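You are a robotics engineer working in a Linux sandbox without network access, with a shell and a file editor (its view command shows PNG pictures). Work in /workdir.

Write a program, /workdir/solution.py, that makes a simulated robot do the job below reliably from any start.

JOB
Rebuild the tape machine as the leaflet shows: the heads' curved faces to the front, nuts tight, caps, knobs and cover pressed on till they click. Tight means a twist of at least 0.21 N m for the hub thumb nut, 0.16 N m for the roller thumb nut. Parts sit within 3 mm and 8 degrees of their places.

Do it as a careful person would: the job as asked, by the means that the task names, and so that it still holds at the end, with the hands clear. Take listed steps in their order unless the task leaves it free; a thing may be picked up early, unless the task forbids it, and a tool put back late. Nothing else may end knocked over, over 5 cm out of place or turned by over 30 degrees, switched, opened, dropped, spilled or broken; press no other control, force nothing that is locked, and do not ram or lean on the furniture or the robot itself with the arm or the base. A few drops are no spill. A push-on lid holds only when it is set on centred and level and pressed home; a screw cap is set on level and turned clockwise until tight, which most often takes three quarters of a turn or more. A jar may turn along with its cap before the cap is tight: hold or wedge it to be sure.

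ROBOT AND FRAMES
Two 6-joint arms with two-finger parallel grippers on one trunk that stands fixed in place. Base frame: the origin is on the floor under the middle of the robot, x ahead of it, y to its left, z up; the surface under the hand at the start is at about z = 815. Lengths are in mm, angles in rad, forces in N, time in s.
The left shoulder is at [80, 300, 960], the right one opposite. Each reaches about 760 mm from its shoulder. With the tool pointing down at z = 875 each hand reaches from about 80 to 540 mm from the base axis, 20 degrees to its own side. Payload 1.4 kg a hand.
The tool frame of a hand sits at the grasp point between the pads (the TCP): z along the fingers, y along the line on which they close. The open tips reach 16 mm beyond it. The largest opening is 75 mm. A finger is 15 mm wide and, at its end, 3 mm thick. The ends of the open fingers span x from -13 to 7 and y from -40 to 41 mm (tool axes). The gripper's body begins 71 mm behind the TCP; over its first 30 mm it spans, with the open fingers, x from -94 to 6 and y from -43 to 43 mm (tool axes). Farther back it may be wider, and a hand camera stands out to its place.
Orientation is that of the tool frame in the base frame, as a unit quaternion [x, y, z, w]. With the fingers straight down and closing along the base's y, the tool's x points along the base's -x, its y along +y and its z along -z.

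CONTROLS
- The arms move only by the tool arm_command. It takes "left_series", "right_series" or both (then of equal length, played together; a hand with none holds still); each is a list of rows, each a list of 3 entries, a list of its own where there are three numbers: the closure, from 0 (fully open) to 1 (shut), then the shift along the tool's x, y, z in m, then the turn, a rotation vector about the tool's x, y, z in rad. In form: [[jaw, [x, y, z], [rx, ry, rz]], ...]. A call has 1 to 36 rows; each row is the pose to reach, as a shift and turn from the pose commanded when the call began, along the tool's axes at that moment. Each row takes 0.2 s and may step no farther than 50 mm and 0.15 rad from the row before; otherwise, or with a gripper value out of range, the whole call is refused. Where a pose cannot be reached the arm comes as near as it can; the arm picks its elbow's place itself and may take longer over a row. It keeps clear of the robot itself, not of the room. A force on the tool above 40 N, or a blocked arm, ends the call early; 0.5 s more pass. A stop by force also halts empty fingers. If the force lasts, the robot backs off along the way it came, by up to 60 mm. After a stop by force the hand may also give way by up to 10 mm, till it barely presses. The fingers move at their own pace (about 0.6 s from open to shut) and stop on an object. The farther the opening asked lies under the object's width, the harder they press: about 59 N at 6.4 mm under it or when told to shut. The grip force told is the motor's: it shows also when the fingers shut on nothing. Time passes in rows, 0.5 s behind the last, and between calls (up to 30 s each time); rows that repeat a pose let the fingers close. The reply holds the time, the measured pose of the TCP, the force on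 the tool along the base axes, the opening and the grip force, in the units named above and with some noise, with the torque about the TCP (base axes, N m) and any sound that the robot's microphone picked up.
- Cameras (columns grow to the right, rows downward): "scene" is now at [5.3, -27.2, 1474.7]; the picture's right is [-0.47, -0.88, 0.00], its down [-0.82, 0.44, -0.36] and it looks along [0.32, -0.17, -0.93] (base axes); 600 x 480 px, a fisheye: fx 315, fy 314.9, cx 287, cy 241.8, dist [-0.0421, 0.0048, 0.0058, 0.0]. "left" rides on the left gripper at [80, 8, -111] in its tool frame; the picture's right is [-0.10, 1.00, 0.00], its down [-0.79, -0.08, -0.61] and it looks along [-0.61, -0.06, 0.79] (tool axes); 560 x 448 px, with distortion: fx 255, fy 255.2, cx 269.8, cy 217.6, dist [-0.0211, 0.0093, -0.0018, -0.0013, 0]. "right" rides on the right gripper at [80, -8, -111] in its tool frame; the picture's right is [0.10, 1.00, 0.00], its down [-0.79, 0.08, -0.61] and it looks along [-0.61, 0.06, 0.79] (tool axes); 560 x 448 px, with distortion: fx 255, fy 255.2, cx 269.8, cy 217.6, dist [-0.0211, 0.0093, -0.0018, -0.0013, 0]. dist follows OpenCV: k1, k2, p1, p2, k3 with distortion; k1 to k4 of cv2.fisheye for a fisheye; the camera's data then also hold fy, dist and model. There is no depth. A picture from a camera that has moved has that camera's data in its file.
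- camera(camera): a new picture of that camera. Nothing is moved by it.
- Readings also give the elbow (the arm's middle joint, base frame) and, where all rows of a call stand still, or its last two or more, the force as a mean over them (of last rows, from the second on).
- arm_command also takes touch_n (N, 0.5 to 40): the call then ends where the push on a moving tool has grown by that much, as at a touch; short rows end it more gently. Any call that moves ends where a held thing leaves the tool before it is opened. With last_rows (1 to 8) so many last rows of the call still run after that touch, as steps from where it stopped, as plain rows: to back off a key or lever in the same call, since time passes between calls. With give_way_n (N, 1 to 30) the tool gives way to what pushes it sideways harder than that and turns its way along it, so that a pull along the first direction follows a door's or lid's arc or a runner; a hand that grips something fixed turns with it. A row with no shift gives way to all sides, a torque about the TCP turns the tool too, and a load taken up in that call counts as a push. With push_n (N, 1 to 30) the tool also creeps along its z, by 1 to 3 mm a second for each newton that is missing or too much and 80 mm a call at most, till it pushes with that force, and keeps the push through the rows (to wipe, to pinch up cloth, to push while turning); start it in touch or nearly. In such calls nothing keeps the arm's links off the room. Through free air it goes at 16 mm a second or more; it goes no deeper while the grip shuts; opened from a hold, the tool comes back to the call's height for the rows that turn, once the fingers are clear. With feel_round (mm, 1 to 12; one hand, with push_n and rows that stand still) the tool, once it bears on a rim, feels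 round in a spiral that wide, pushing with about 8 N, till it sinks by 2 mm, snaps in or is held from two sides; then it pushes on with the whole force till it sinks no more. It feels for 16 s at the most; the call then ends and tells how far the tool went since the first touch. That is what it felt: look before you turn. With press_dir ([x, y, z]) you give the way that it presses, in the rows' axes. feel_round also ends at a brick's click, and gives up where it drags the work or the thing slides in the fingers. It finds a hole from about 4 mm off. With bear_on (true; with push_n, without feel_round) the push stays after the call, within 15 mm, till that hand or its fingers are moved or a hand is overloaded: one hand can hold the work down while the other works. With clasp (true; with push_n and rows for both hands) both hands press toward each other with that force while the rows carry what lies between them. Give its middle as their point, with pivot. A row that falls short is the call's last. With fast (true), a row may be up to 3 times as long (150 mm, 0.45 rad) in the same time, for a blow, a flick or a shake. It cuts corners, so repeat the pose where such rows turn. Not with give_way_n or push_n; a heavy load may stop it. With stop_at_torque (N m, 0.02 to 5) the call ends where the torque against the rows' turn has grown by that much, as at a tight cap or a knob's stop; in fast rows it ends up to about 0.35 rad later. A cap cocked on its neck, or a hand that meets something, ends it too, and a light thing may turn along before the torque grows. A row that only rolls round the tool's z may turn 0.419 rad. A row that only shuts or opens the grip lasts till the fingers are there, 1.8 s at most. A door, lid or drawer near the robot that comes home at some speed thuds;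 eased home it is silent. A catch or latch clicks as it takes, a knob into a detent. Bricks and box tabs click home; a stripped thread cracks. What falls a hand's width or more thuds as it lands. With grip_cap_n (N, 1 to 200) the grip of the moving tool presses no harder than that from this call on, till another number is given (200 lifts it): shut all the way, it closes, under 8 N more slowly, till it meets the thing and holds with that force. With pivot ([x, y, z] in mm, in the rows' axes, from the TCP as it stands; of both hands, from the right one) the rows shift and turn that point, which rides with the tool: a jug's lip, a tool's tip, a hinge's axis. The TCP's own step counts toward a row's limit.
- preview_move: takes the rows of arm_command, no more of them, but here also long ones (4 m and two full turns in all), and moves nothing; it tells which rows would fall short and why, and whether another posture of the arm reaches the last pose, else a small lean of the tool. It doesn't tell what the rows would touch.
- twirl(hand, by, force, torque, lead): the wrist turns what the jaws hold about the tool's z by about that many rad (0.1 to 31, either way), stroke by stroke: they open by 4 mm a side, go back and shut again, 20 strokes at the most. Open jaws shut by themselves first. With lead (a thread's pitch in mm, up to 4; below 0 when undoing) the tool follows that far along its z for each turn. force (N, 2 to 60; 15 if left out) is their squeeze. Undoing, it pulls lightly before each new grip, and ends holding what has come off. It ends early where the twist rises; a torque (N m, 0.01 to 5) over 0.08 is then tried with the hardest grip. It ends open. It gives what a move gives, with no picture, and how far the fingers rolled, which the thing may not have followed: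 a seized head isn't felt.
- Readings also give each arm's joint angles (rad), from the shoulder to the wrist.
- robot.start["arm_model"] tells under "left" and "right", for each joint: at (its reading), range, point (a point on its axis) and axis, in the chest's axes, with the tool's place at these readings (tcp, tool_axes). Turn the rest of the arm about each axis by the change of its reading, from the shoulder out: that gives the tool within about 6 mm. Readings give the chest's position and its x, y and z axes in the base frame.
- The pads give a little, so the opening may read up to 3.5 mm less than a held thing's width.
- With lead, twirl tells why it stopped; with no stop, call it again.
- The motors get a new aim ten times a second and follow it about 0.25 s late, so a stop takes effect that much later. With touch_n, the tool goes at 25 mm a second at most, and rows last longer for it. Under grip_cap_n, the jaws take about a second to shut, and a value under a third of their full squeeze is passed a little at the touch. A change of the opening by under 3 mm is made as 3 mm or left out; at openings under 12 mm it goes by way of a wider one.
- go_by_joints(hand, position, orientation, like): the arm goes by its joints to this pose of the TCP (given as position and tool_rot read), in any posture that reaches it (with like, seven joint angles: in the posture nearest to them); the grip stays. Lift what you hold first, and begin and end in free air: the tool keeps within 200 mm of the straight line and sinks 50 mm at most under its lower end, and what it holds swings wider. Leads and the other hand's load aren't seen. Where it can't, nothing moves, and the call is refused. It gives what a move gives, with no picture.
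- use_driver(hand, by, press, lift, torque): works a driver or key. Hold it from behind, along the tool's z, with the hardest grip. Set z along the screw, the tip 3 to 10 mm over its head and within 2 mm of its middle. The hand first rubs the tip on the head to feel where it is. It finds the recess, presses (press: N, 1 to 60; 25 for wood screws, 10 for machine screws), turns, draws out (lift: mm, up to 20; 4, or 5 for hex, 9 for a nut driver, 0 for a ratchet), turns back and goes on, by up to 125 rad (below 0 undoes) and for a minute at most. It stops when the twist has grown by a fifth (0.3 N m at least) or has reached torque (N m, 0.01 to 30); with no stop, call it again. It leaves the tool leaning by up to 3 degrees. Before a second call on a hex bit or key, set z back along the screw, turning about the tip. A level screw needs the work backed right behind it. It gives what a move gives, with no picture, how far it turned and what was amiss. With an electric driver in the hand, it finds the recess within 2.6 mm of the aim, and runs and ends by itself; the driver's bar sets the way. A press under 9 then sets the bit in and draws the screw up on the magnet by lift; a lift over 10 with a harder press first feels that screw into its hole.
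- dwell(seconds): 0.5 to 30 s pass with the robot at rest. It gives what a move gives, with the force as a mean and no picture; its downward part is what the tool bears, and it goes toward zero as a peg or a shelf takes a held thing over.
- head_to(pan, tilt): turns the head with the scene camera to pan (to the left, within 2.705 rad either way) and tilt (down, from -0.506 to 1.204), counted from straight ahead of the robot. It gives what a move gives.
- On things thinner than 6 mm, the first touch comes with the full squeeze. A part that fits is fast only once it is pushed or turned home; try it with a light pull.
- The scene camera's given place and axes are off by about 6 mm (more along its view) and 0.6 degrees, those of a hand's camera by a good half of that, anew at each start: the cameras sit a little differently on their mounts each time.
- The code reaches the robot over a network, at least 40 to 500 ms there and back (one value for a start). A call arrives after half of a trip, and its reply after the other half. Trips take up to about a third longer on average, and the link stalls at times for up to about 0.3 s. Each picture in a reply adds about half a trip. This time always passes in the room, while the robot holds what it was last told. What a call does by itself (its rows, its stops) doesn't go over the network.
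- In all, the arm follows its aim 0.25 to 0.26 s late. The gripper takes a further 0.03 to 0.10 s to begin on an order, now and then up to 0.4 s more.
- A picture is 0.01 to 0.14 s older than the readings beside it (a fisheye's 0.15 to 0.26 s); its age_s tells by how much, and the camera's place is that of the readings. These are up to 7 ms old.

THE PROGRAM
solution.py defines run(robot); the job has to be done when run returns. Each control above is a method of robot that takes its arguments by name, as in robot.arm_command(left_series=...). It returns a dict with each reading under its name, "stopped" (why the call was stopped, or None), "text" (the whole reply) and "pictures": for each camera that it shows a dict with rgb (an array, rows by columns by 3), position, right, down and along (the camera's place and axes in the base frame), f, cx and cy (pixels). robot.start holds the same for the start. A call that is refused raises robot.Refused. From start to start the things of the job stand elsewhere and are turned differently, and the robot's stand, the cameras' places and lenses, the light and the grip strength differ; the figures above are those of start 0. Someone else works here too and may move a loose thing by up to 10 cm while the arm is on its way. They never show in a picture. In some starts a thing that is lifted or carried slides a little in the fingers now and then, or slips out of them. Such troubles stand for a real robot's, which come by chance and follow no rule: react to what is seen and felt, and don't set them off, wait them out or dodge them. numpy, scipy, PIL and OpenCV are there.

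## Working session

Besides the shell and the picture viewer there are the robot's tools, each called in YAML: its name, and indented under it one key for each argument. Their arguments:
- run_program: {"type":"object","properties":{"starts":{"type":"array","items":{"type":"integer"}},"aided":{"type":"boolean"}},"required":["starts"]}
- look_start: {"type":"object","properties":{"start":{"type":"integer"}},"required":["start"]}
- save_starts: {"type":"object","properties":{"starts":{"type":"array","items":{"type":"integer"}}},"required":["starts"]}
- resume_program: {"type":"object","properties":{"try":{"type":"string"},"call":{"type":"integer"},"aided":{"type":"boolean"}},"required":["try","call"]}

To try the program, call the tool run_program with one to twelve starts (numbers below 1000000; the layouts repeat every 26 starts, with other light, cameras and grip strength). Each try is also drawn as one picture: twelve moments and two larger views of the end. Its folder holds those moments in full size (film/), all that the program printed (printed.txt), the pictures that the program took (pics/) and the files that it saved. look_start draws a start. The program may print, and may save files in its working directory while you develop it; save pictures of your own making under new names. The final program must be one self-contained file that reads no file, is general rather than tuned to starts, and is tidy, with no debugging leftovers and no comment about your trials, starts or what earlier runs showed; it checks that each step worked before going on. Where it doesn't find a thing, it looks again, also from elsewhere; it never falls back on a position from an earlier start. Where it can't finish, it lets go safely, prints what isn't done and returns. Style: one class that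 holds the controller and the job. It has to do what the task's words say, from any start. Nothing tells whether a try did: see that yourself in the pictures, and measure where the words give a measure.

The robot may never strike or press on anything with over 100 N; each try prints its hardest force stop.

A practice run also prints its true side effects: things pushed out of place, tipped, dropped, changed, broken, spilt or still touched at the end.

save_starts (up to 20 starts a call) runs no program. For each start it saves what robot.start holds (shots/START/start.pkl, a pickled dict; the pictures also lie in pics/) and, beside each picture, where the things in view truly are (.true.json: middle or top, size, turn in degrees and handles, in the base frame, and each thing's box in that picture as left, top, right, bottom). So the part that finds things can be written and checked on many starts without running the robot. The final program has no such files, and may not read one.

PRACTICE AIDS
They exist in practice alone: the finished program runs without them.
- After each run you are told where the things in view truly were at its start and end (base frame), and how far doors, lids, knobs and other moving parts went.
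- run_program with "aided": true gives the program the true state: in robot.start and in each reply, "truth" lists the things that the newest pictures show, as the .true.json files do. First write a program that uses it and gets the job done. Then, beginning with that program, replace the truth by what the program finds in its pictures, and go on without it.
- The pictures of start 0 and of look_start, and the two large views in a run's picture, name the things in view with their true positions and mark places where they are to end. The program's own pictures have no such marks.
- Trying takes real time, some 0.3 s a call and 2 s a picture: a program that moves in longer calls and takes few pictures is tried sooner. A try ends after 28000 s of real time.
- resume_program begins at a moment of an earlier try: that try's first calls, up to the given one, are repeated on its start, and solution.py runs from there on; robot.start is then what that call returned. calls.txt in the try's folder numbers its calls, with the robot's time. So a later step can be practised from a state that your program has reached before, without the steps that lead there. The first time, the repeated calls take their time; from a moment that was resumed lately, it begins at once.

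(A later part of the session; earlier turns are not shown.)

View /workdir/runs/004_start0/film.png

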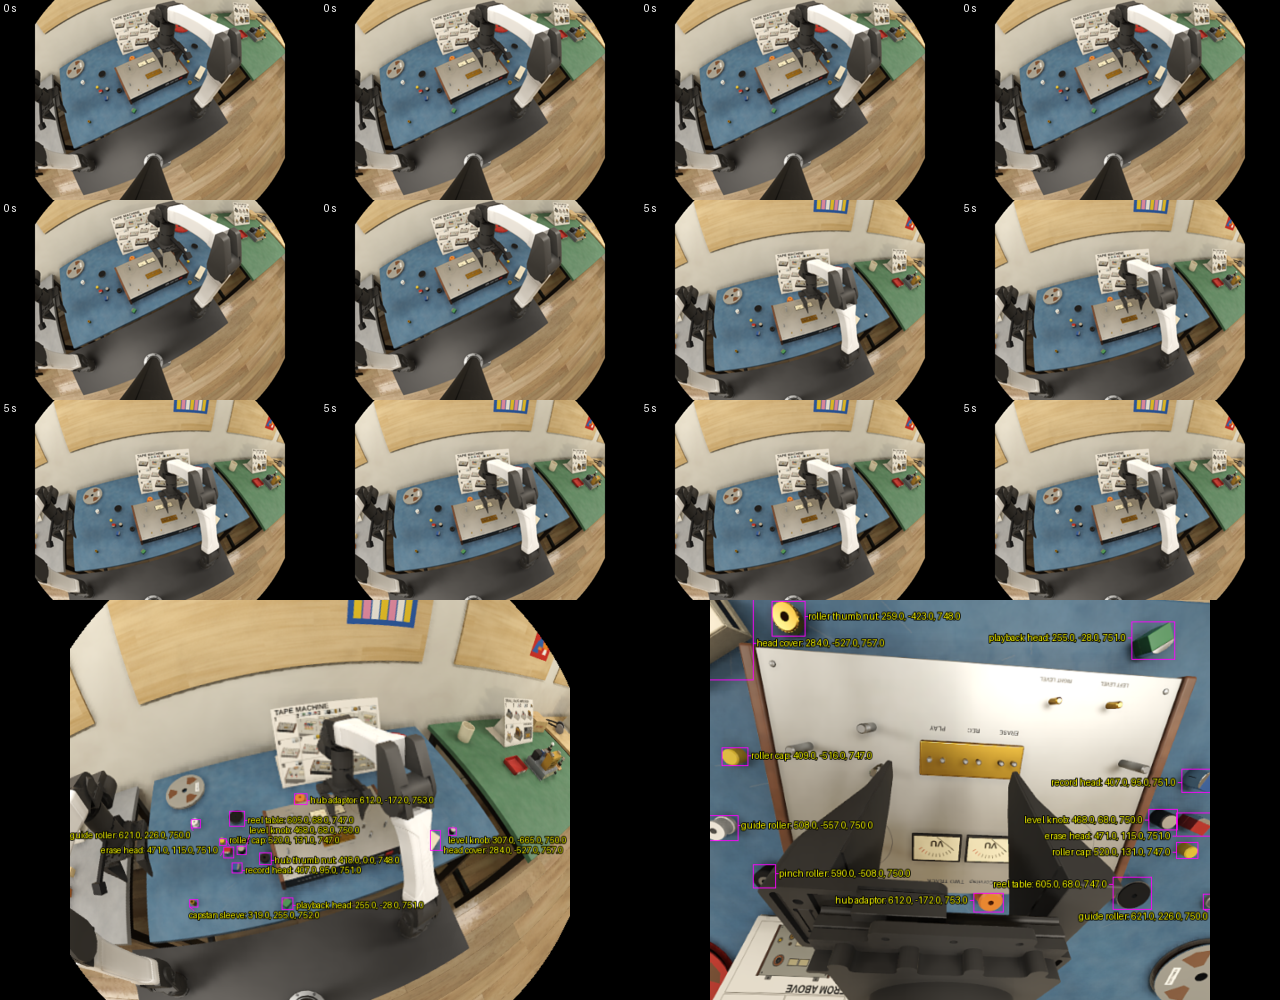

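```bash
mkdir -p /workdir/dev && cd /workdir/dev && cat > kin.py <<'E'
import numpy as np
from scipy.spatial.transform import Rotation as Rot
def rot(v): return Rot.from_rotvec(v).as_matrix()
def down(yaw=0.0, pitch=0.0):
    """fingers down; yaw about base z; pitch>0 tips the fingers outward (away from robot)"""
    R0=np.array([[-1,0,0],[0,1,0],[0,0,-1.0]])
    return rot([0,0,yaw])@rot([0,-pitch,0])@R0
class Kin:
    USED=[0,1,3,4,5,6]
    def __init__(s,m,chest_p,chest_R):
        s.at=np.array(m['at']); s.range=np.array(m['range'])
        C=np.array(chest_R).T; c=np.array(chest_p)
        s.point=np.array(m['point'])@C.T+c; s.axis=np.array(m['axis'])@C.T
        n=np.linalg.norm(s.axis,axis=1); s.axis/=np.maximum(n,1e-9)[:,None]
        s.tcp=C@np.array(m['tcp'])+c; s.R=Rot.from_matrix(C@np.array(m['tool_axes']).T).as_matrix()
    def fk(s,q,full=False):
        R=np.eye(3); t=np.zeros(3); P=[];A=[]
        for i in s.USED:
            P.append(R@s.point[i]+t); A.append(R@s.axis[i])
            Ri=rot(s.axis[i]*(q[i]-s.at[i]))
            t=R@(s.point[i]-Ri@s.point[i])+t; R=R@Ri
        p=R@s.tcp+t
        if full: return p,R@s.R,np.array(P),np.array(A)
        return p,R@s.R
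    def jac(s,q):
        p,R,P,A=s.fk(q,True)
        return np.vstack([np.cross(A,p-P).T,A.T])
    def ik(s,p,R,q0=None,it=60):
        q=np.array(s.at if q0 is None else q0,float)
        for k in range(it):
            pp,RR,P,A=s.fk(q,True)
            e=np.r_[p-pp,200*Rot.from_matrix(R@RR.T).as_rotvec()]
            if np.linalg.norm(e)<0.05: break
            J=np.vstack([np.cross(A,pp-P).T,200*A.T])
            d=np.linalg.solve(J.T@J+25*np.eye(6),J.T@e)
            d*=min(1,0.4/np.abs(d).max())
            q[s.USED]+=d; q=np.clip(q,s.range[:,0],s.range[:,1])
        return q,np.linalg.norm(e)
E
cat > t1.py <<'E'
from kin import *
import pickle
d=pickle.load(open('../shots/0/start.pkl','rb'))
k=Kin(d['arm_model']['right'],d['chest position'],d['chest axes'])
print(k.fk(np.array([0.119, 0.689, 0.0, 1.269, 1.477, 1.536, 0.112])))
for pitch in [-0.5,-0.3,0,0.2,0.4,0.6,0.8,1.0,1.3]:
    s=f'{pitch:5.1f} '
    for z in [755,800,830,875,920,960,1000,1050,1100]:
        ok=[r for r in range(40,800,10) if k.ik(np.array([60+r,-300,z]),down(0,pitch))[1]<0.5]
        s+=f' z{z}:{(min(ok),max(ok)) if ok else None}'
    print(s)
E
python3 t1.py
cat > t2.py <<'E'
import json,numpy as np
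for s in range(26):
    th=json.load(open(f'../shots/{s}/pics/000_scene.true.json'))['things']
    rr=[(round(min(np.hypot(t['centre'][0]-60,t['centre'][1]-y) for y in (300,-300))),t['name'],t['centre'][:2]) for t in th]
    rr.sort()
    print(s,th[0]['foot_top_z'][0],set(t['tilt'] for t in th),rr[0],rr[-1],rr[-2])
E
python3 t2.py
```

```text
(array([ 382.45146096, -250.89808619,  909.89316442]), array([[-9.56698564e-01, -1.26008085e-03, -2.91077772e-01],
       [-1.43099612e-03,  9.99998906e-01,  3.74307068e-04],
       [ 2.91076982e-01,  7.74630198e-04, -9.56699321e-01]]))
 -0.5  z755:(40, 360) z800:(40, 350) z830:(40, 330) z875:(40, 300) z920:(40, 240) z960:(80, 130) z1000:None z1050:None z1100:None
 -0.3  z755:(40, 410) z800:(40, 400) z830:(40, 390) z875:(40, 370) z920:(40, 330) z960:(50, 260) z1000:None z1050:None z1100:None
  0.0  z755:(60, 490) z800:(40, 480) z830:(40, 480) z875:(40, 460) z920:(40, 440) z960:(40, 400) z1000:(100, 350) z1050:None z1100:None
  0.2  z755:(100, 540) z800:(40, 530) z830:(40, 520) z875:(40, 510) z920:(40, 490) z960:(40, 470) z1000:(70, 440) z1050:(140, 370) z1100:None
  0.4  z755:(160, 580) z800:(110, 580) z830:(50, 570) z875:(40, 560) z920:(40, 550) z960:(40, 530) z1000:(60, 500) z1050:(100, 460) z1100:(160, 400)
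  0.6  z755:(210, 630) z800:(180, 630) z830:(100, 620) z875:(80, 610) z920:(40, 600) z960:(40, 580) z1000:(50, 560) z1050:(70, 530) z1100:(110, 480)
  0.8  z755:(250, 670) z800:(240, 670) z830:(220, 670) z875:(130, 660) z920:(110, 650) z960:(70, 630) z1000:(40, 620) z1050:(50, 590) z1100:(70, 550)
  1.0  z755:(300, 710) z800:(290, 710) z830:(280, 710) z875:(230, 700) z920:(160, 690) z960:(140, 680) z1000:(100, 670) z1050:(40, 640) z1100:(40, 610)
  1.3  z755:(460, 740) z800:(420, 750) z830:(380, 750) z875:(330, 750) z920:(300, 750) z960:(210, 740) z1000:(190, 730) z1050:(150, 710) z1100:(70, 690)
0 740.0 {0} (263, 'capstan sleeve', [319.0, 255.0]) (592, 'reel table', [605.0, 68.0]) (588, 'reel table', [520.0, -666.0])
1 740.0 {0} (325, 'reel table', [314.0, 97.0]) (658, 'hub adaptor', [698.0, 139.0]) (656, 'roller cap', [540.0, -747.0])
2 740.0 {0} (148, 'level knob', [193.0, 236.0]) (526, 'guide roller', [520.0, -556.0]) (503, 'reel table', [512.0, -80.0])
3 740.0 {0} (312, 'erase head', [358.0, 209.0]) (649, 'reel table', [703.0, -210.0]) (603, 'hub adaptor', [662.0, 263.0])
4 740.0 {0} (254, 'record head', [309.0, 350.0]) (593, 'hub adaptor', [618.0, 500.0]) (578, 'pinch roller', [638.0, -286.0])
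5 740.0 {0} (186, 'record head', [246.0, 303.0]) (537, 'guide roller', [471.0, 645.0]) (518, 'reel table', [568.0, 401.0])
6 740.0 {0} (191, 'reel table', [227.0, -393.0]) (527, 'hub adaptor', [582.0, -369.0]) (502, 'guide roller', [562.0, -289.0])
7 740.0 {0} (287, 'hub adaptor', [345.0, 336.0]) (617, 'hub adaptor', [672.0, -218.0]) (608, 'reel table', [668.0, -305.0])
8 740.0 {0} (270, 'record head', [330.0, 306.0]) (622, 'guide roller', [681.0, 339.0]) (577, 'reel table', [637.0, -298.0])Traceback (most recent call last):
  File "/workdir/dev/t2.py", line 6, in <module>
    print(s,th[0]['foot_top_z'][0],set(t['tilt'] for t in th),rr[0],rr[-1],rr[-2])
                                   ~~~^^^^^^^^^^^^^^^^^^^^^^^
  File "/workdir/dev/t2.py", line 6, in <genexpr>
    print(s,th[0]['foot_top_z'][0],set(t['tilt'] for t in th),rr[0],rr[-1],rr[-2])
                                       ~^^^^^^^^
KeyError: 'tilt'
```

```bash
cd /workdir/dev && cat > t2.py <<'E'
import json,numpy as np
names={}
for s in range(26):
    th=json.load(open(f'../shots/{s}/pics/000_scene.true.json'))['things']
    for t in th:
        if t['name'] not in names or 'tilt' not in t: 
            names[t['name']]=t
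    rr=[(round(min(np.hypot(t['centre'][0]-60,t['centre'][1]-y) for y in (300,-300))),t['name'],t['centre'][:2]) for t in th if 'tilt' in t]
    rr.sort()
    print(s,th[0]['foot_top_z'][0],set(t.get('tilt') for t in th),rr[0],rr[-1],sum(r[0]>480 for r in rr))
for n,t in names.items(): print(t)
E
python3 t2.py
cd /workdir; (cat dev/kin.py; cat <<'E'
def run(robot):
    def go(h,p,R):
        try:
            r=robot.go_by_joints(hand=h,position=list(map(float,p)),orientation=Rot.from_matrix(R).as_quat().tolist())
            print(p,r[h+'_position'],r[h+'_contact_force'])
        except robot.Refused as e: print('refused',p,e)
    def cam(c):
        r=robot.camera(camera=c)
    go('right',[150,-550,1000],down(-1.2))
    go('left',[150,550,1000],down(1.2))
    r=robot.head_to(pan=-0.3,tilt=0.9)
    cam('scene')
    go('right',[300,-300,1000],down(0,0))
    go('right',[560,-200,1050],down(0.2,0.7))
    cam('right')
    go('right',[660,-170,1020],down(0.2,1.0))
    cam('right')
    go('right',[660,-270,1020],down(0.1,1.0))
    cam('right')
    go('right',[660,-170,950],down(0.2,0.9))
    cam('right')
    go('right',[660,-270,950],down(0.1,0.9))
    cam('right')
E
) > solution.py
```

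```text
0 740.0 {0} (263, 'capstan sleeve', [319.0, 255.0]) (592, 'reel table', [605.0, 68.0]) 6
1 740.0 {0} (325, 'reel table', [314.0, 97.0]) (658, 'hub adaptor', [698.0, 139.0]) 8
2 740.0 {0} (148, 'level knob', [193.0, 236.0]) (526, 'guide roller', [520.0, -556.0]) 2
3 740.0 {0} (312, 'erase head', [358.0, 209.0]) (649, 'reel table', [703.0, -210.0]) 8
4 740.0 {0} (254, 'record head', [309.0, 350.0]) (593, 'hub adaptor', [618.0, 500.0]) 4
5 740.0 {0} (186, 'record head', [246.0, 303.0]) (537, 'guide roller', [471.0, 645.0]) 5
6 740.0 {0} (191, 'reel table', [227.0, -393.0]) (527, 'hub adaptor', [582.0, -369.0]) 2
7 740.0 {0} (287, 'hub adaptor', [345.0, 336.0]) (617, 'hub adaptor', [672.0, -218.0]) 6
8 740.0 {0} (270, 'record head', [330.0, 306.0]) (622, 'guide roller', [681.0, 339.0]) 6
9 740.0 {0, None} (329, 'record head', [379.0, 218.0]) (671, 'guide roller', [729.0, -244.0]) 4
10 740.0 {0} (188, 'record head', [231.0, 379.0]) (477, 'hub adaptor', [502.0, 479.0]) 0
11 740.0 {0} (185, 'playback head', [238.0, 250.0]) (601, 'pinch roller', [599.0, -34.0]) 6
12 740.0 {0} (207, 'pinch roller', [263.0, -261.0]) (629, 'guide roller', [629.0, -32.0]) 5
13 740.0 {0} (192, 'erase head', [249.0, 331.0]) (670, 'reel table', [724.0, 388.0]) 3
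14 740.0 {0} (245, 'record head', [302.0, 265.0]) (642, 'reel table', [701.0, 257.0]) 5
15 740.0 {0} (209, 'level knob', [260.0, -362.0]) (569, 'reel table', [597.0, 113.0]) 2
16 740.0 {0} (304, 'guide roller', [345.0, -406.0]) (675, 'reel table', [727.0, 194.0]) 6
17 740.0 {0} (252, 'capstan sleeve', [311.0, 325.0]) (598, 'reel table', [656.0, 255.0]) 5
18 740.0 {0} (203, 'record head', [259.0, 261.0]) (619, 'reel table', [636.0, 74.0]) 6
19 740.0 {0} (302, 'guide roller', [334.0, -174.0]) (638, 'reel table', [655.0, 70.0]) 6
20 740.0 {0} (194, 'playback head', [232.0, 210.0]) (519, 'reel table', [572.0, -385.0]) 2
21 740.0 {0} (256, 'capstan sleeve', [294.0, -195.0]) (598, 'reel table', [606.0, -545.0]) 5
22 740.0 {0} (194, 'capstan sleeve', [246.0, 244.0]) (593, 'pinch roller', [608.0, -74.0]) 5
23 740.0 {0} (314, 'erase head', [359.0, 395.0]) (743, 'guide roller', [796.0, 403.0]) 7
24 740.0 {0} (239, 'guide roller', [293.0, 245.0]) (626, 'reel table', [621.0, 23.0]) 7
25 740.0 {0} (138, 'capstan sleeve', [193.0, 264.0]) (558, 'reel table', [528.0, 603.0]) 4
{'name': 'reel table', 'centre': [605.0, 68.0, 747.0], 'size': [56.0, 56.0, 14.0], 'yaw': -28.0, 'tilt': 0, 'foot_top_z': [740.0, 754.0], 'box': [151, 169, 171, 188]}
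{'name': 'hub adaptor', 'centre': [612.0, -172.0, 753.0], 'size': [48.0, 48.0, 26.0], 'yaw': 7.0, 'tilt': 0, 'foot_top_z': [740.0, 766.0], 'box': [225, 134, 242, 147]}
{'name': 'guide roller', 'centre': [621.0, 226.0, 750.0], 'size': [28.0, 28.0, 20.0], 'yaw': 146.0, 'tilt': 0, 'foot_top_z': [740.0, 760.0], 'box': [109, 192, 121, 204]}
{'name': 'erase head', 'centre': [471.0, 115.0, 751.0], 'size': [24.0, 23.0, 23.0], 'yaw': -110.0, 'tilt': 0, 'foot_top_z': [740.0, 763.0], 'box': [152, 214, 164, 226]}
{'name': 'record head', 'centre': [407.0, 95.0, 751.0], 'size': [24.0, 23.0, 23.0], 'yaw': -17.0, 'tilt': 0, 'foot_top_z': [740.0, 763.0], 'box': [166, 231, 177, 243]}
{'name': 'playback head', 'centre': [255.0, -28.0, 751.0], 'size': [24.0, 23.0, 23.0], 'yaw': 125.0, 'tilt': 0, 'foot_top_z': [740.0, 763.0], 'box': [231, 260, 244, 274]}
{'name': 'capstan sleeve', 'centre': [319.0, 255.0, 752.0], 'size': [16.0, 16.0, 24.0], 'yaw': 105.0, 'tilt': 0, 'foot_top_z': [740.0, 764.0], 'box': [126, 288, 135, 296]}
{'name': 'hub thumb nut', 'centre': [418.0, 0.0, 748.0], 'size': [32.0, 32.0, 16.0], 'yaw': -101.0, 'tilt': 0, 'foot_top_z': [740.0, 756.0], 'box': [196, 212, 209, 224]}
{'name': 'roller cap', 'centre': [520.0, 131.0, 747.0], 'size': [20.0, 20.0, 14.0], 'yaw': -78.0, 'tilt': 0, 'foot_top_z': [740.0, 754.0], 'box': [146, 205, 154, 215]}
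{'name': 'level knob', 'centre': [468.0, 68.0, 750.0], 'size': [24.0, 24.0, 20.0], 'yaw': -52.0, 'tilt': 0, 'foot_top_z': [740.0, 760.0], 'box': [169, 208, 180, 221]}
{'name': 'head cover', 'centre': [284.0, -527.0, 757.0], 'size': [107.0, 41.0, 34.0], 'yaw': -61.0, 'tilt': 0, 'foot_top_z': [740.0, 774.0], 'box': [379, 156, 412, 197]}
{'name': 'pinch roller', 'centre': [429.0, -526.0, 750.0], 'size': [36.0, 36.0, 20.0], 'yaw': -41.0, 'tilt': 0, 'foot_top_z': [740.0, 760.0], 'box': [459, 351, 471, 366]}
{'name': 'roller thumb nut', 'centre': [485.0, -341.0, 748.0], 'size': [26.0, 26.0, 16.0], 'yaw': -20.0, 'tilt': 0, 'foot_top_z': [740.0, 756.0], 'box': [444, 246, 453, 256]}
{'name': 'tape machine deck rewind key', 'centre': [399.0, -73.0, 785.0], 'handles': [[397.0, -73.0, 785.0]], 'moves': 'slides', 'axis': [1.0, 0.0, 0.0], 'now': -0.0, 'shut_open': [0.0, 2.0]}
```

run_program:
  starts: [0]

```text
start 0: the program ran to its end; ended at 13 s after 15 calls; force stops 0; side effects: none; picture: runs/005_start0/film.png
truly, at the start (base frame, mm): reel table middle [605.0, 68.0, 747.0], turned -28.0 degrees; hub adaptor middle [612.0, -172.0, 753.0], turned 7.0 degrees; guide roller middle [621.0, 226.0, 750.0], turned 146.0 degrees; reel table middle [520.0, -666.0, 747.0], turned 110.0 degrees; guide roller middle [508.0, -557.0, 750.0], turned 87.0 degrees; erase head middle [471.0, 115.0, 751.0], turned -110.0 degrees; record head middle [407.0, 95.0, 751.0], turned -17.0 degrees; playback head middle [255.0, -28.0, 751.0], turned 125.0 degrees; capstan sleeve middle [319.0, 255.0, 752.0], turned 105.0 degrees; hub thumb nut middle [418.0, 0.0, 748.0], turned -101.0 degrees; roller cap middle [520.0, 131.0, 747.0], turned -78.0 degrees; level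 knob middle [468.0, 68.0, 750.0], turned -52.0 degrees; hub thumb nut middle [460.0, -453.0, 748.0], turned -87.0 degrees; roller cap middle [409.0, -516.0, 747.0], turned -104.0 degrees; level knob middle [307.0, -665.0, 750.0], turned -102.0 degrees; head cover middle [284.0, -527.0, 757.0], turned -61.0 degrees
truly, at the end (base frame, mm): reel table middle [605.0, 68.0, 747.0], turned -28.0 degrees; hub adaptor middle [612.0, -172.0, 753.0], turned 7.0 degrees; guide roller middle [621.0, 226.0, 750.0], turned 146.0 degrees; erase head middle [471.0, 115.0, 751.0], turned -110.0 degrees; record head middle [407.0, 95.0, 751.0], turned -17.0 degrees; playback head middle [255.0, -28.0, 751.0], turned 125.0 degrees; capstan sleeve middle [319.0, 255.0, 752.0], turned 105.0 degrees; hub thumb nut middle [418.0, 0.0, 748.0], turned -101.0 degrees; roller cap middle [520.0, 131.0, 747.0], turned -78.0 degrees; level knob middle [468.0, 68.0, 750.0], turned -52.0 degrees; level knob middle [307.0, -665.0, 750.0], turned -102.0 degrees; head cover middle [284.0, -527.0, 757.0], turned -61.0 degrees; leaflet middle [777.0, -340.0, 873.0], turned -92.0 degrees
[150, -550, 1000] [150.0, -550.8, 1000.4] [1.8, -3.8, 1.9]
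[150, 550, 1000] [148.7, 550.5, 1000.4] [-0.9, -3.0, -1.9]
[300, -300, 1000] [302.1, -298.5, 999.2] [1.1, -0.5, -1.0]
[560, -200, 1050] [559.9, -200.6, 1052.6] [-11.0, -1.1, -6.2]
[660, -170, 1020] [660.1, -170.6, 1021.5] [11.8, 2.0, 3.4]
[660, -270, 1020] [660.4, -274.2, 1014.5] [-2.9, -1.1, -1.2]
[660, -170, 950] [659.3, -166.6, 949.9] [9.7, 2.8, 0.9]
[660, -270, 950] [660.5, -274.6, 945.2] [-7.3, -0.6, -1.9]
```

```bash
cd /workdir && ls runs/005_start0/pics/*.png && cat > dev/mont.py <<'E'
import sys,cv2,numpy as np
# usage: mont.py out cols scale rot files...
out,cols,scale,r=sys.argv[1],int(sys.argv[2]),float(sys.argv[3]),int(sys.argv[4])
ims=[]
for f in sys.argv[5:]:
    im=cv2.imread(f)
    if r: im=im[::-1,::-1]
    im=cv2.resize(im,None,fx=scale,fy=scale,interpolation=cv2.INTER_CUBIC if scale>1 else cv2.INTER_AREA)
    cv2.putText(im,f.split('/')[-1][:-4],(3,12),0,0.4,(0,255,255),1)
    ims.append(im)
H=max(i.shape[0] for i in ims);W=max(i.shape[1] for i in ims)
rows=-(-len(ims)//cols)
M=np.zeros((rows*H,cols*W,3),np.uint8)
for k,i in enumerate(ims): M[k//cols*H:k//cols*H+i.shape[0],k%cols*W:k%cols*W+i.shape[1]]=i
cv2.imwrite(out,M)
E
python3 dev/mont.py /tmp/m.png 3 1 1 $(ls runs/005_start0/pics/*right.png | tail -5)
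```

```text
runs/005_start0/pics/000_left.png
runs/005_start0/pics/000_right.png
runs/005_start0/pics/000_scene.png
runs/005_start0/pics/004_scene.png
runs/005_start0/pics/007_right.png
runs/005_start0/pics/009_right.png
runs/005_start0/pics/012_right.png
runs/005_start0/pics/014_right.png
runs/005_start0/pics/016_right.png
```

View /tmp/m.png

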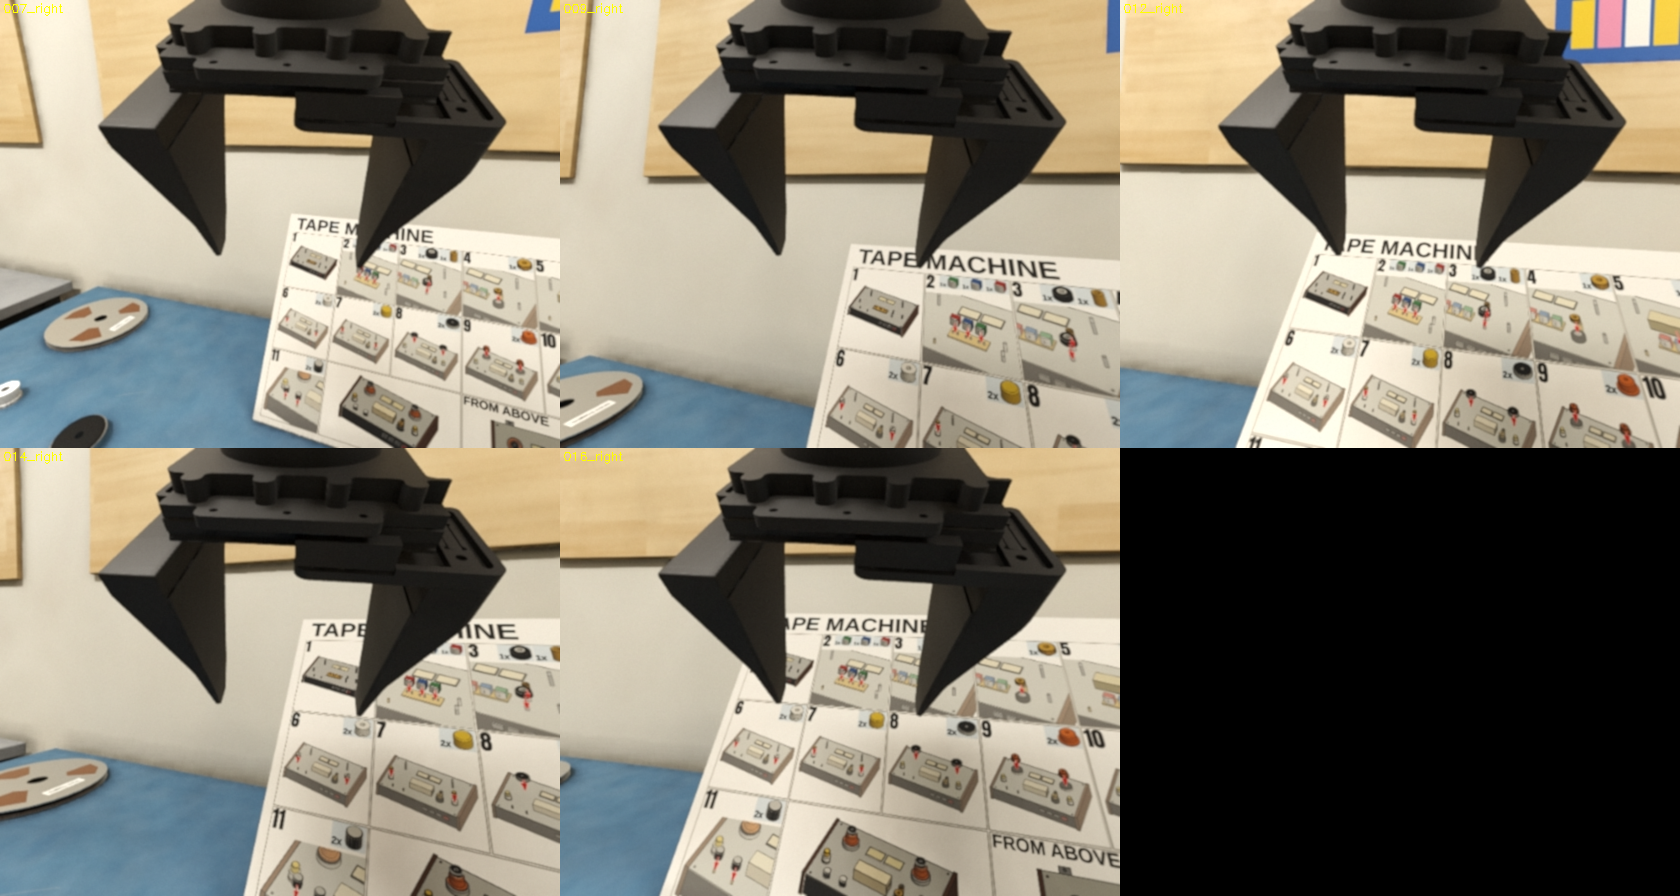

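```bash
cd /workdir; (cat dev/kin.py; cat <<'E'
def run(robot):
    def go(h,p,R):
        try:
            r=robot.go_by_joints(hand=h,position=list(map(float,p)),orientation=Rot.from_matrix(R).as_quat().tolist())
        except robot.Refused as e: print('refused',p,e)
    def cam(c):
        r=robot.camera(camera=c)
    go('right',[560,-300,1000],down(0.0,0.7))
    for z in (1000,910):
      for y in (-260,-420):
        go('right',[705 if z>950 else 690,y,z],down(0,0.95 if z>950 else 0.8))
        cam('right')
    go('right',[680,-420,870],down(0,0.7))
    cam('right')
    go('right',[680,-300,870],down(0,0.7))
    cam('right')
E
) > solution.py
```

```text
(no output)
```

run_program:
  starts: [0]
  aided: true

```text
start 0: the program ran to its end; ended at 9 s after 13 calls; force stops 0; side effects: none; picture: runs/006_start0/film.png
truly, at the start (base frame, mm): reel table middle [605.0, 68.0, 747.0], turned -28.0 degrees; hub adaptor middle [612.0, -172.0, 753.0], turned 7.0 degrees; guide roller middle [621.0, 226.0, 750.0], turned 146.0 degrees; reel table middle [520.0, -666.0, 747.0], turned 110.0 degrees; guide roller middle [508.0, -557.0, 750.0], turned 87.0 degrees; erase head middle [471.0, 115.0, 751.0], turned -110.0 degrees; record head middle [407.0, 95.0, 751.0], turned -17.0 degrees; playback head middle [255.0, -28.0, 751.0], turned 125.0 degrees; capstan sleeve middle [319.0, 255.0, 752.0], turned 105.0 degrees; hub thumb nut middle [418.0, 0.0, 748.0], turned -101.0 degrees; roller cap middle [520.0, 131.0, 747.0], turned -78.0 degrees; level knob middle [468.0, 68.0, 750.0], turned -52.0 degrees; hub thumb nut middle [460.0, -453.0, 748.0], turned -87.0 degrees; roller cap middle [409.0, -516.0, 747.0], turned -104.0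 degrees; level knob middle [307.0, -665.0, 750.0], turned -102.0 degrees; head cover middle [284.0, -527.0, 757.0], turned -61.0 degrees
truly, at the end (base frame, mm): reel table middle [605.0, 68.0, 747.0], turned -28.0 degrees; hub adaptor middle [612.0, -172.0, 753.0], turned 7.0 degrees; guide roller middle [621.0, 226.0, 750.0], turned 146.0 degrees; reel table middle [520.0, -666.0, 747.0], turned 110.0 degrees; erase head middle [471.0, 115.0, 751.0], turned -110.0 degrees; record head middle [407.0, 95.0, 751.0], turned -17.0 degrees; playback head middle [255.0, -28.0, 751.0], turned 125.0 degrees; capstan sleeve middle [319.0, 255.0, 752.0], turned 105.0 degrees; hub thumb nut middle [418.0, 0.0, 748.0], turned -101.0 degrees; roller cap middle [520.0, 131.0, 747.0], turned -78.0 degrees; level knob middle [468.0, 68.0, 750.0], turned -52.0 degrees; level knob middle [307.0, -665.0, 750.0], turned -102.0 degrees; head cover middle [284.0, -527.0, 757.0], turned -61.0 degrees; leaflet middle [777.0, -340.0, 873.0], turned -92.0 degrees; alignment tape spool middle [800.0, -708.0, 746.0], turned 180.0 degrees
```

```bash
cd /workdir && python3 - <<'E'
import cv2,glob,numpy as np
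f=sorted(glob.glob('runs/006_start0/pics/*right.png'))[1:]
print(f)
ims=[cv2.resize(cv2.imread(x)[::-1,::-1][130:],None,fx=1.6,fy=1.6,interpolation=cv2.INTER_CUBIC) for x in [f[0],f[1],f[5],f[4]]]
cv2.imwrite('/tmp/m.png',np.vstack([np.hstack(ims[:2]),np.hstack(ims[2:])]))
E
```

```text
['runs/006_start0/pics/003_right.png', 'runs/006_start0/pics/005_right.png', 'runs/006_start0/pics/008_right.png', 'runs/006_start0/pics/010_right.png', 'runs/006_start0/pics/012_right.png', 'runs/006_start0/pics/014_right.png']
```

View /tmp/m.png

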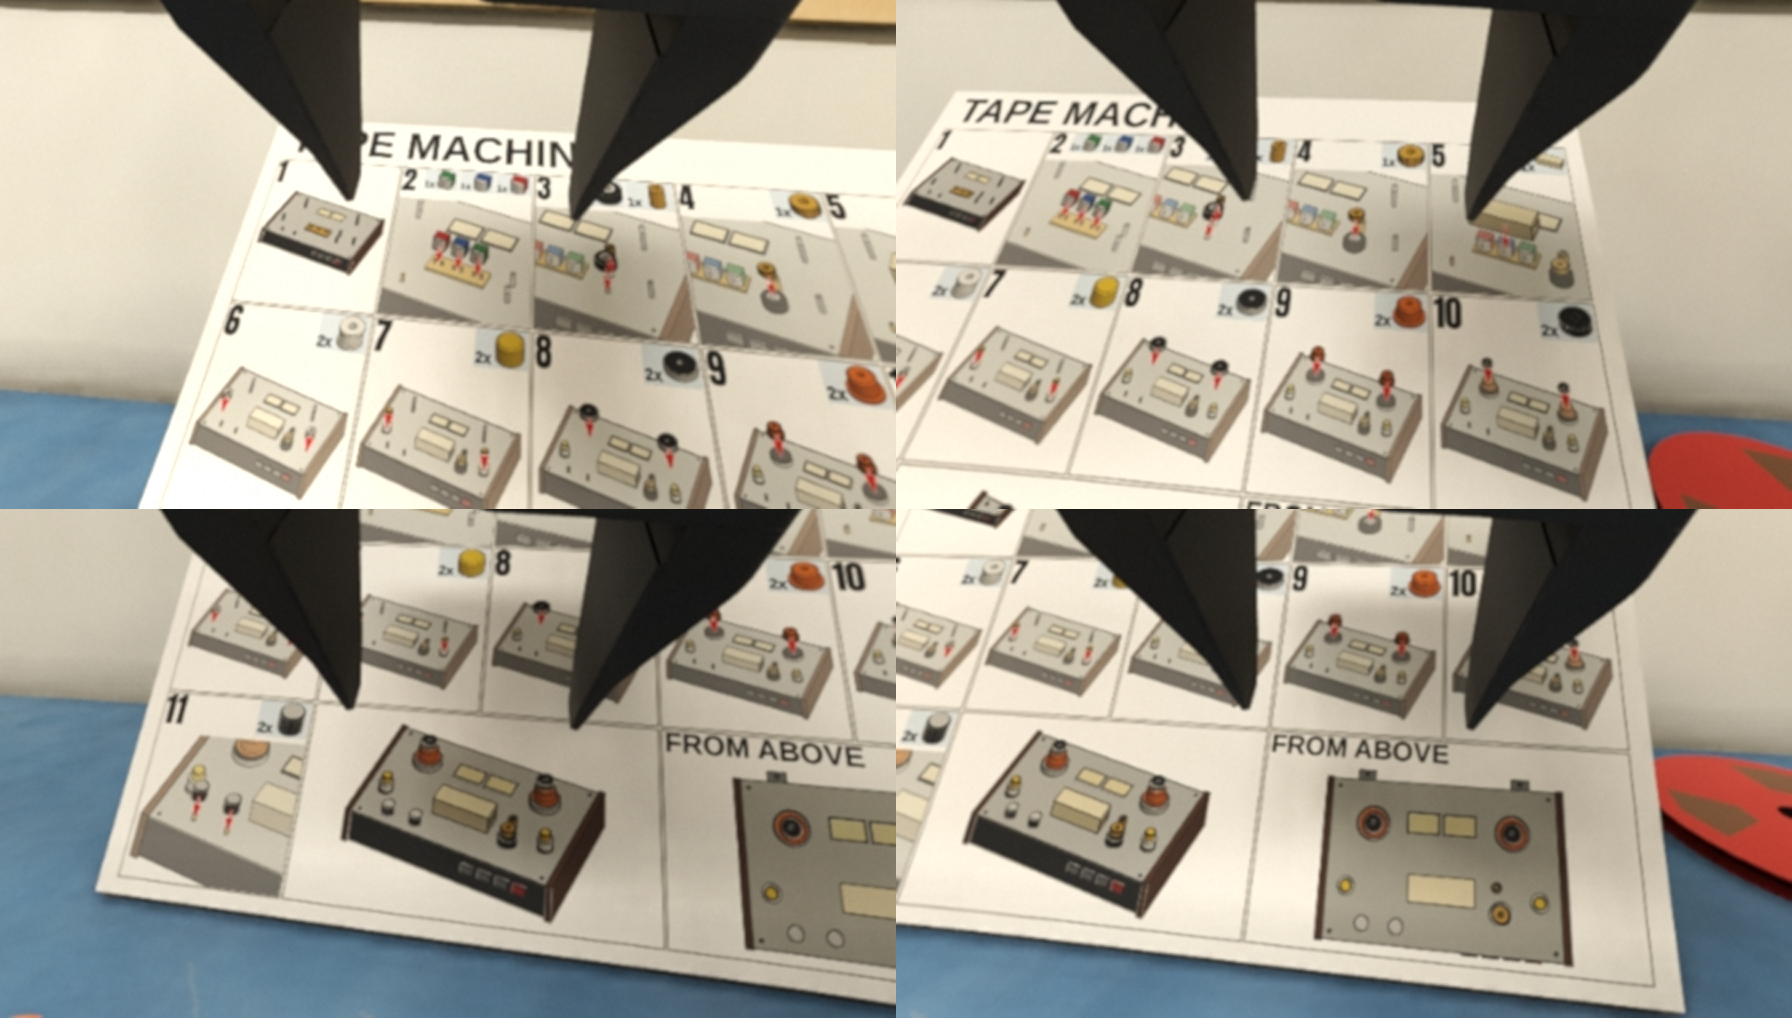

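```bash
cd /workdir
python3 dev/mont.py /tmp/m.png 4 0.75 0 $(for s in 2 3 4 5 9 10 11 13 16 19 23 25; do echo shots/$s/pics/000_scene.png; done)
```

```text
(no output)
```

View /tmp/m.png

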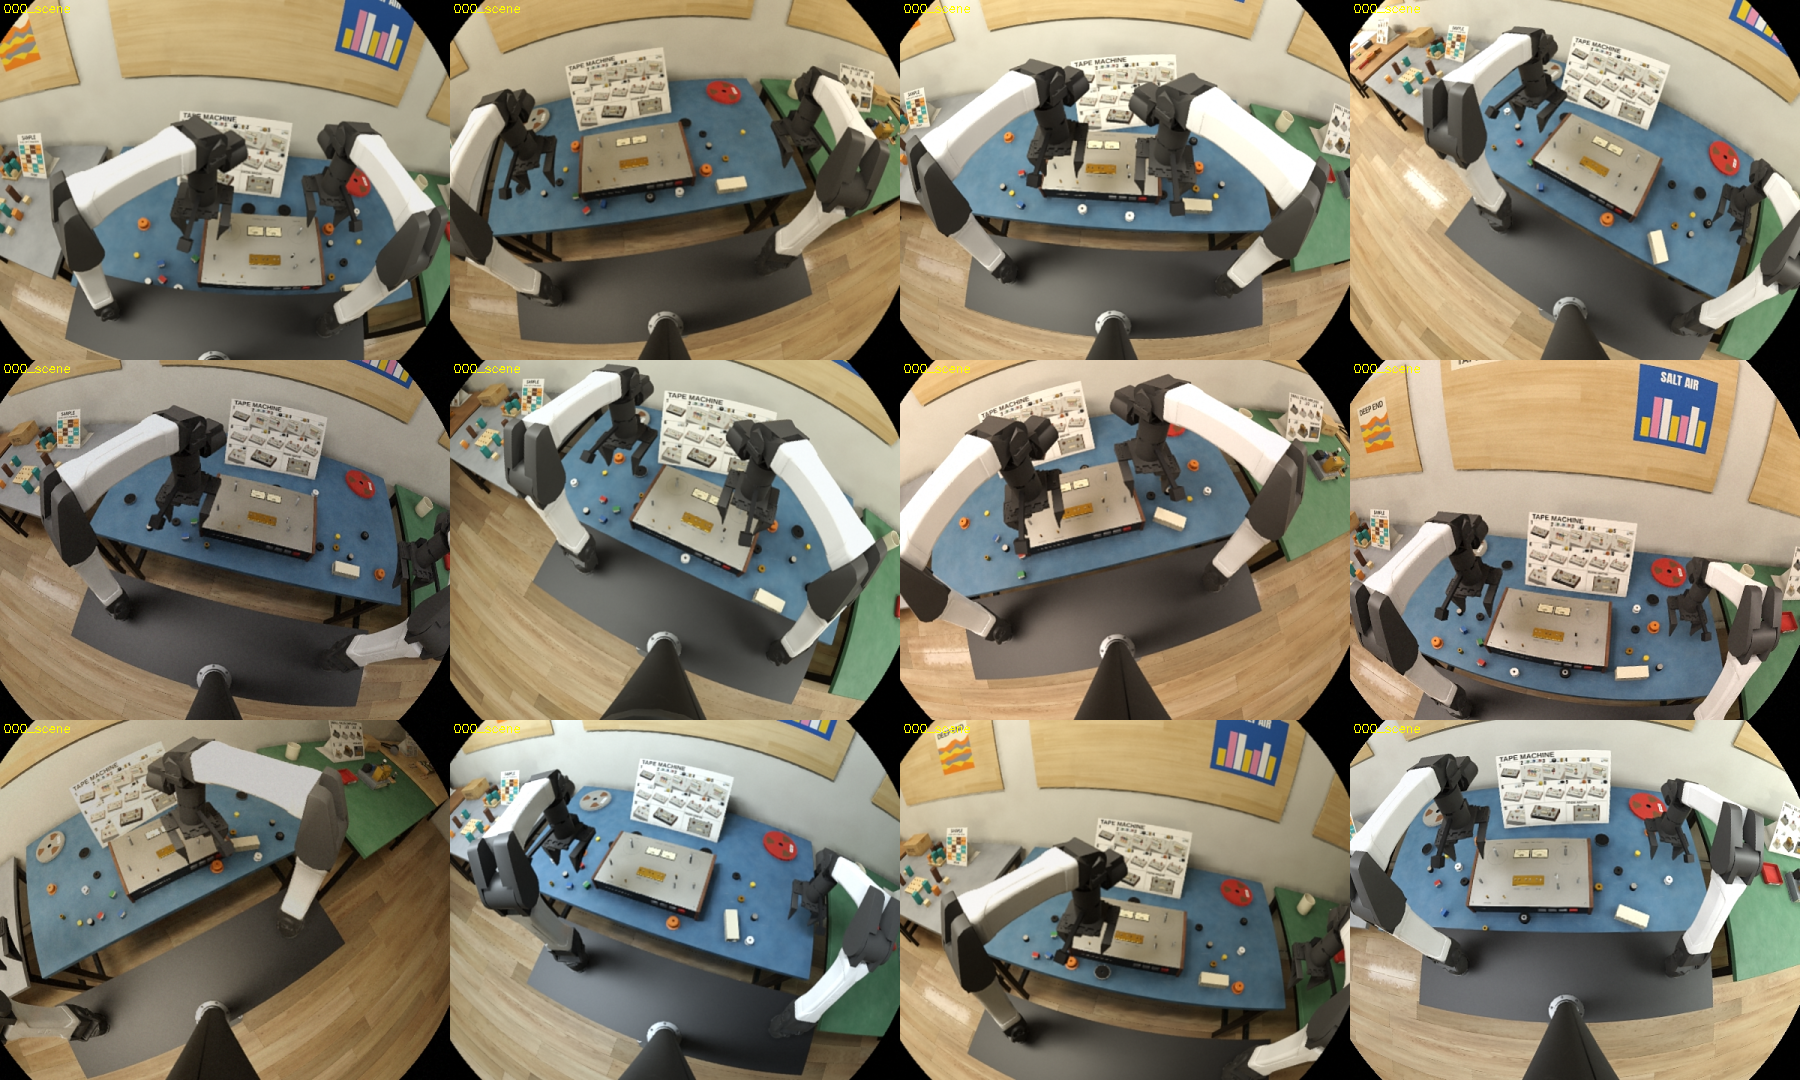

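```bash
cd /workdir && python3 dev/mont.py /tmp/m.png 1 2 0 runs/005_start0/pics/004_scene.png; python3 - <<'E'
import pickle,numpy as np
for s in range(0,28,3):
    d=pickle.load(open(f'/workdir/shots/{s}/start.pkl','rb'))
    print(s,d['chest position'],d['chest axes'][0],[(c,p['f'],p['cx'],p['cy'],p['rgb'].shape[:2]) for c,p in d['pictures'].items()],d['pictures']['left']['dist'],d['left_position'],d['right_position'])
E
```

```text
0 [-0.0, -0.1, 960.2] [1.0, -0.0004, 0.0] [('scene', 315.0, 287.0, 241.8, (480, 600)), ('right', 255.0, 269.8, 217.6, (448, 560)), ('left', 255.0, 269.8, 217.6, (448, 560))] [-0.0211  0.0093 -0.0018 -0.0013  0.    ] [306.7, 299.5, 1013.7] [294.4, -263.1, 1013.6]
3 [0.1, 0.1, 959.9] [1.0, -0.0004, 0.0] [('scene', 315.0, 287.0, 241.8, (480, 600)), ('right', 255.0, 269.8, 217.6, (448, 560)), ('left', 255.0, 269.8, 217.6, (448, 560))] [-0.0211  0.0093 -0.0018 -0.0013  0.    ] [330.5, 263.8, 1013.5] [287.0, -421.2, 1011.5]
6 [-0.0, -0.0, 960.2] [1.0, -0.0004, 0.0] [('scene', 315.0, 287.0, 241.8, (480, 600)), ('right', 255.0, 269.8, 217.6, (448, 560)), ('left', 255.0, 269.8, 217.6, (448, 560))] [-0.0211  0.0093 -0.0018 -0.0013  0.    ] [322.2, 231.4, 1013.1] [262.1, -76.8, 1012.9]
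9 [0.1, -0.1, 960.2] [1.0, -0.0004, 0.0] [('scene', 315.0, 287.0, 241.8, (480, 600)), ('right', 255.0, 269.8, 217.6, (448, 560)), ('left', 255.0, 269.8, 217.6, (448, 560))] [-0.0211  0.0093 -0.0018 -0.0013  0.    ] [292.5, 160.1, 1013.8] [265.0, -455.7, 1009.7]
12 [-0.0, -0.1, 960.2] [1.0, -0.0004, 0.0] [('scene', 315.0, 287.0, 241.8, (480, 600)), ('right', 255.0, 269.8, 217.6, (448, 560)), ('left', 255.0, 269.8, 217.6, (448, 560))] [-0.0211  0.0093 -0.0018 -0.0013  0.    ] [265.2, 454.5, 1011.7] [254.8, -467.5, 1011.8]
15 [0.1, -0.0, 960.0] [1.0, -0.0004, 0.0] [('scene', 315.0, 287.0, 241.8, (480, 600)), ('right', 255.0, 269.8, 217.6, (448, 560)), ('left', 255.0, 269.8, 217.6, (448, 560))] [-0.0211  0.0093 -0.0018 -0.0013  0.    ] [273.0, 446.3, 1011.7] [290.0, -163.3, 1012.9]
18 [-0.0, -0.1, 960.0] [1.0, 0.0, 0.0] [('scene', 315.0, 287.0, 241.8, (480, 600)), ('right', 255.0, 269.8, 217.6, (448, 560)), ('left', 255.0, 269.8, 217.6, (448, 560))] [-0.0211  0.0093 -0.0018 -0.0013  0.    ] [284.8, 173.6, 1013.6] [257.0, -94.5, 1013.7]
21 [0.0, 0.2, 960.2] [1.0, -0.0004, 0.0] [('scene', 315.0, 287.0, 241.8, (480, 600)), ('right', 255.0, 269.8, 217.6, (448, 560)), ('left', 255.0, 269.8, 217.6, (448, 560))] [-0.0211  0.0093 -0.0018 -0.0013  0.    ] [268.0, 52.2, 1013.8] [208.6, -514.3, 1013.9]
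24 [-0.2, -0.1, 959.9] [1.0, 0.0, 0.0] [('scene', 315.0, 287.0, 241.8, (480, 600)), ('right', 255.0, 269.8, 217.6, (448, 560)), ('left', 255.0, 269.8, 217.6, (448, 560))] [-0.0211  0.0093 -0.0018 -0.0013  0.    ] [306.8, 300.0, 1013.0] [162.8, -541.2, 1013.3]
27 [-0.2, -0.0, 960.1] [1.0, -0.0004, 0.0] [('scene', 315.0, 287.0, 241.8, (480, 600)), ('right', 255.0, 269.8, 217.6, (448, 560)), ('left', 255.0, 269.8, 217.6, (448, 560))] [-0.0211  0.0093 -0.0018 -0.0013  0.    ] [306.7, 298.6, 1013.0] [193.2, -524.1, 1013.3]
```

View /tmp/m.png

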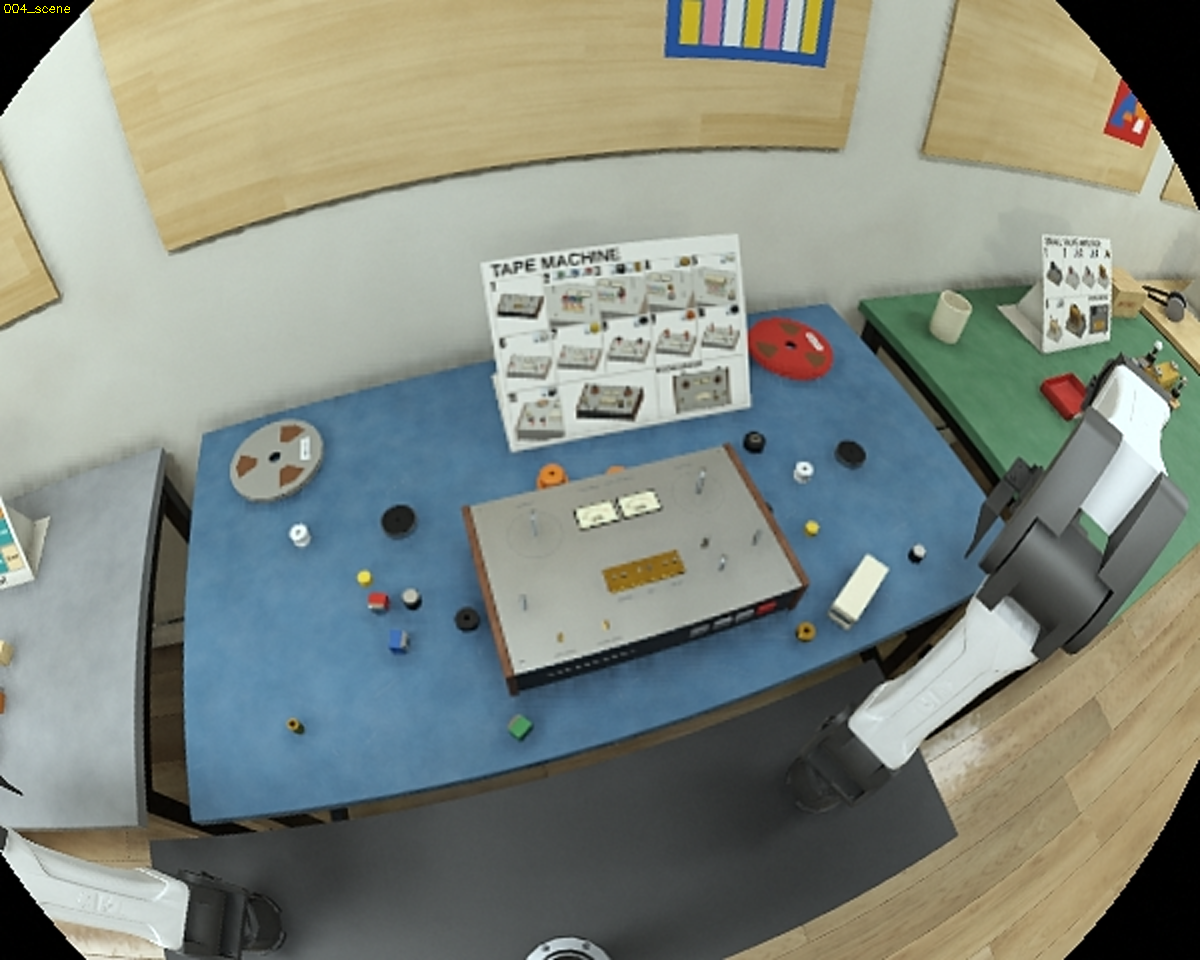

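```bash
cd /workdir; (cat dev/kin.py; cat <<'E'
import pickle
def run(robot):
    log=[robot.start]
    def go(h,p,R):
        try:
            log.append(robot.go_by_joints(hand=h,position=list(map(float,p)),orientation=Rot.from_matrix(R).as_quat().tolist()))
        except robot.Refused as e: print('refused',p,e)
    go('right',[100,-550,1000],down(-1.45))
    go('left',[100,550,1000],down(1.45))
    robot.camera(camera='left');robot.camera(camera='right')
    for pan,tilt in ((1.3,0.5),(0.35,0.95),(-0.35,0.95),(-1.3,0.5)):
        log.append(robot.head_to(pan=pan,tilt=tilt))
        log.append(robot.camera(camera='scene'))
    pickle.dump(log,open('log.pkl','wb'))
E
) > solution.py
```

```text
(no output)
```

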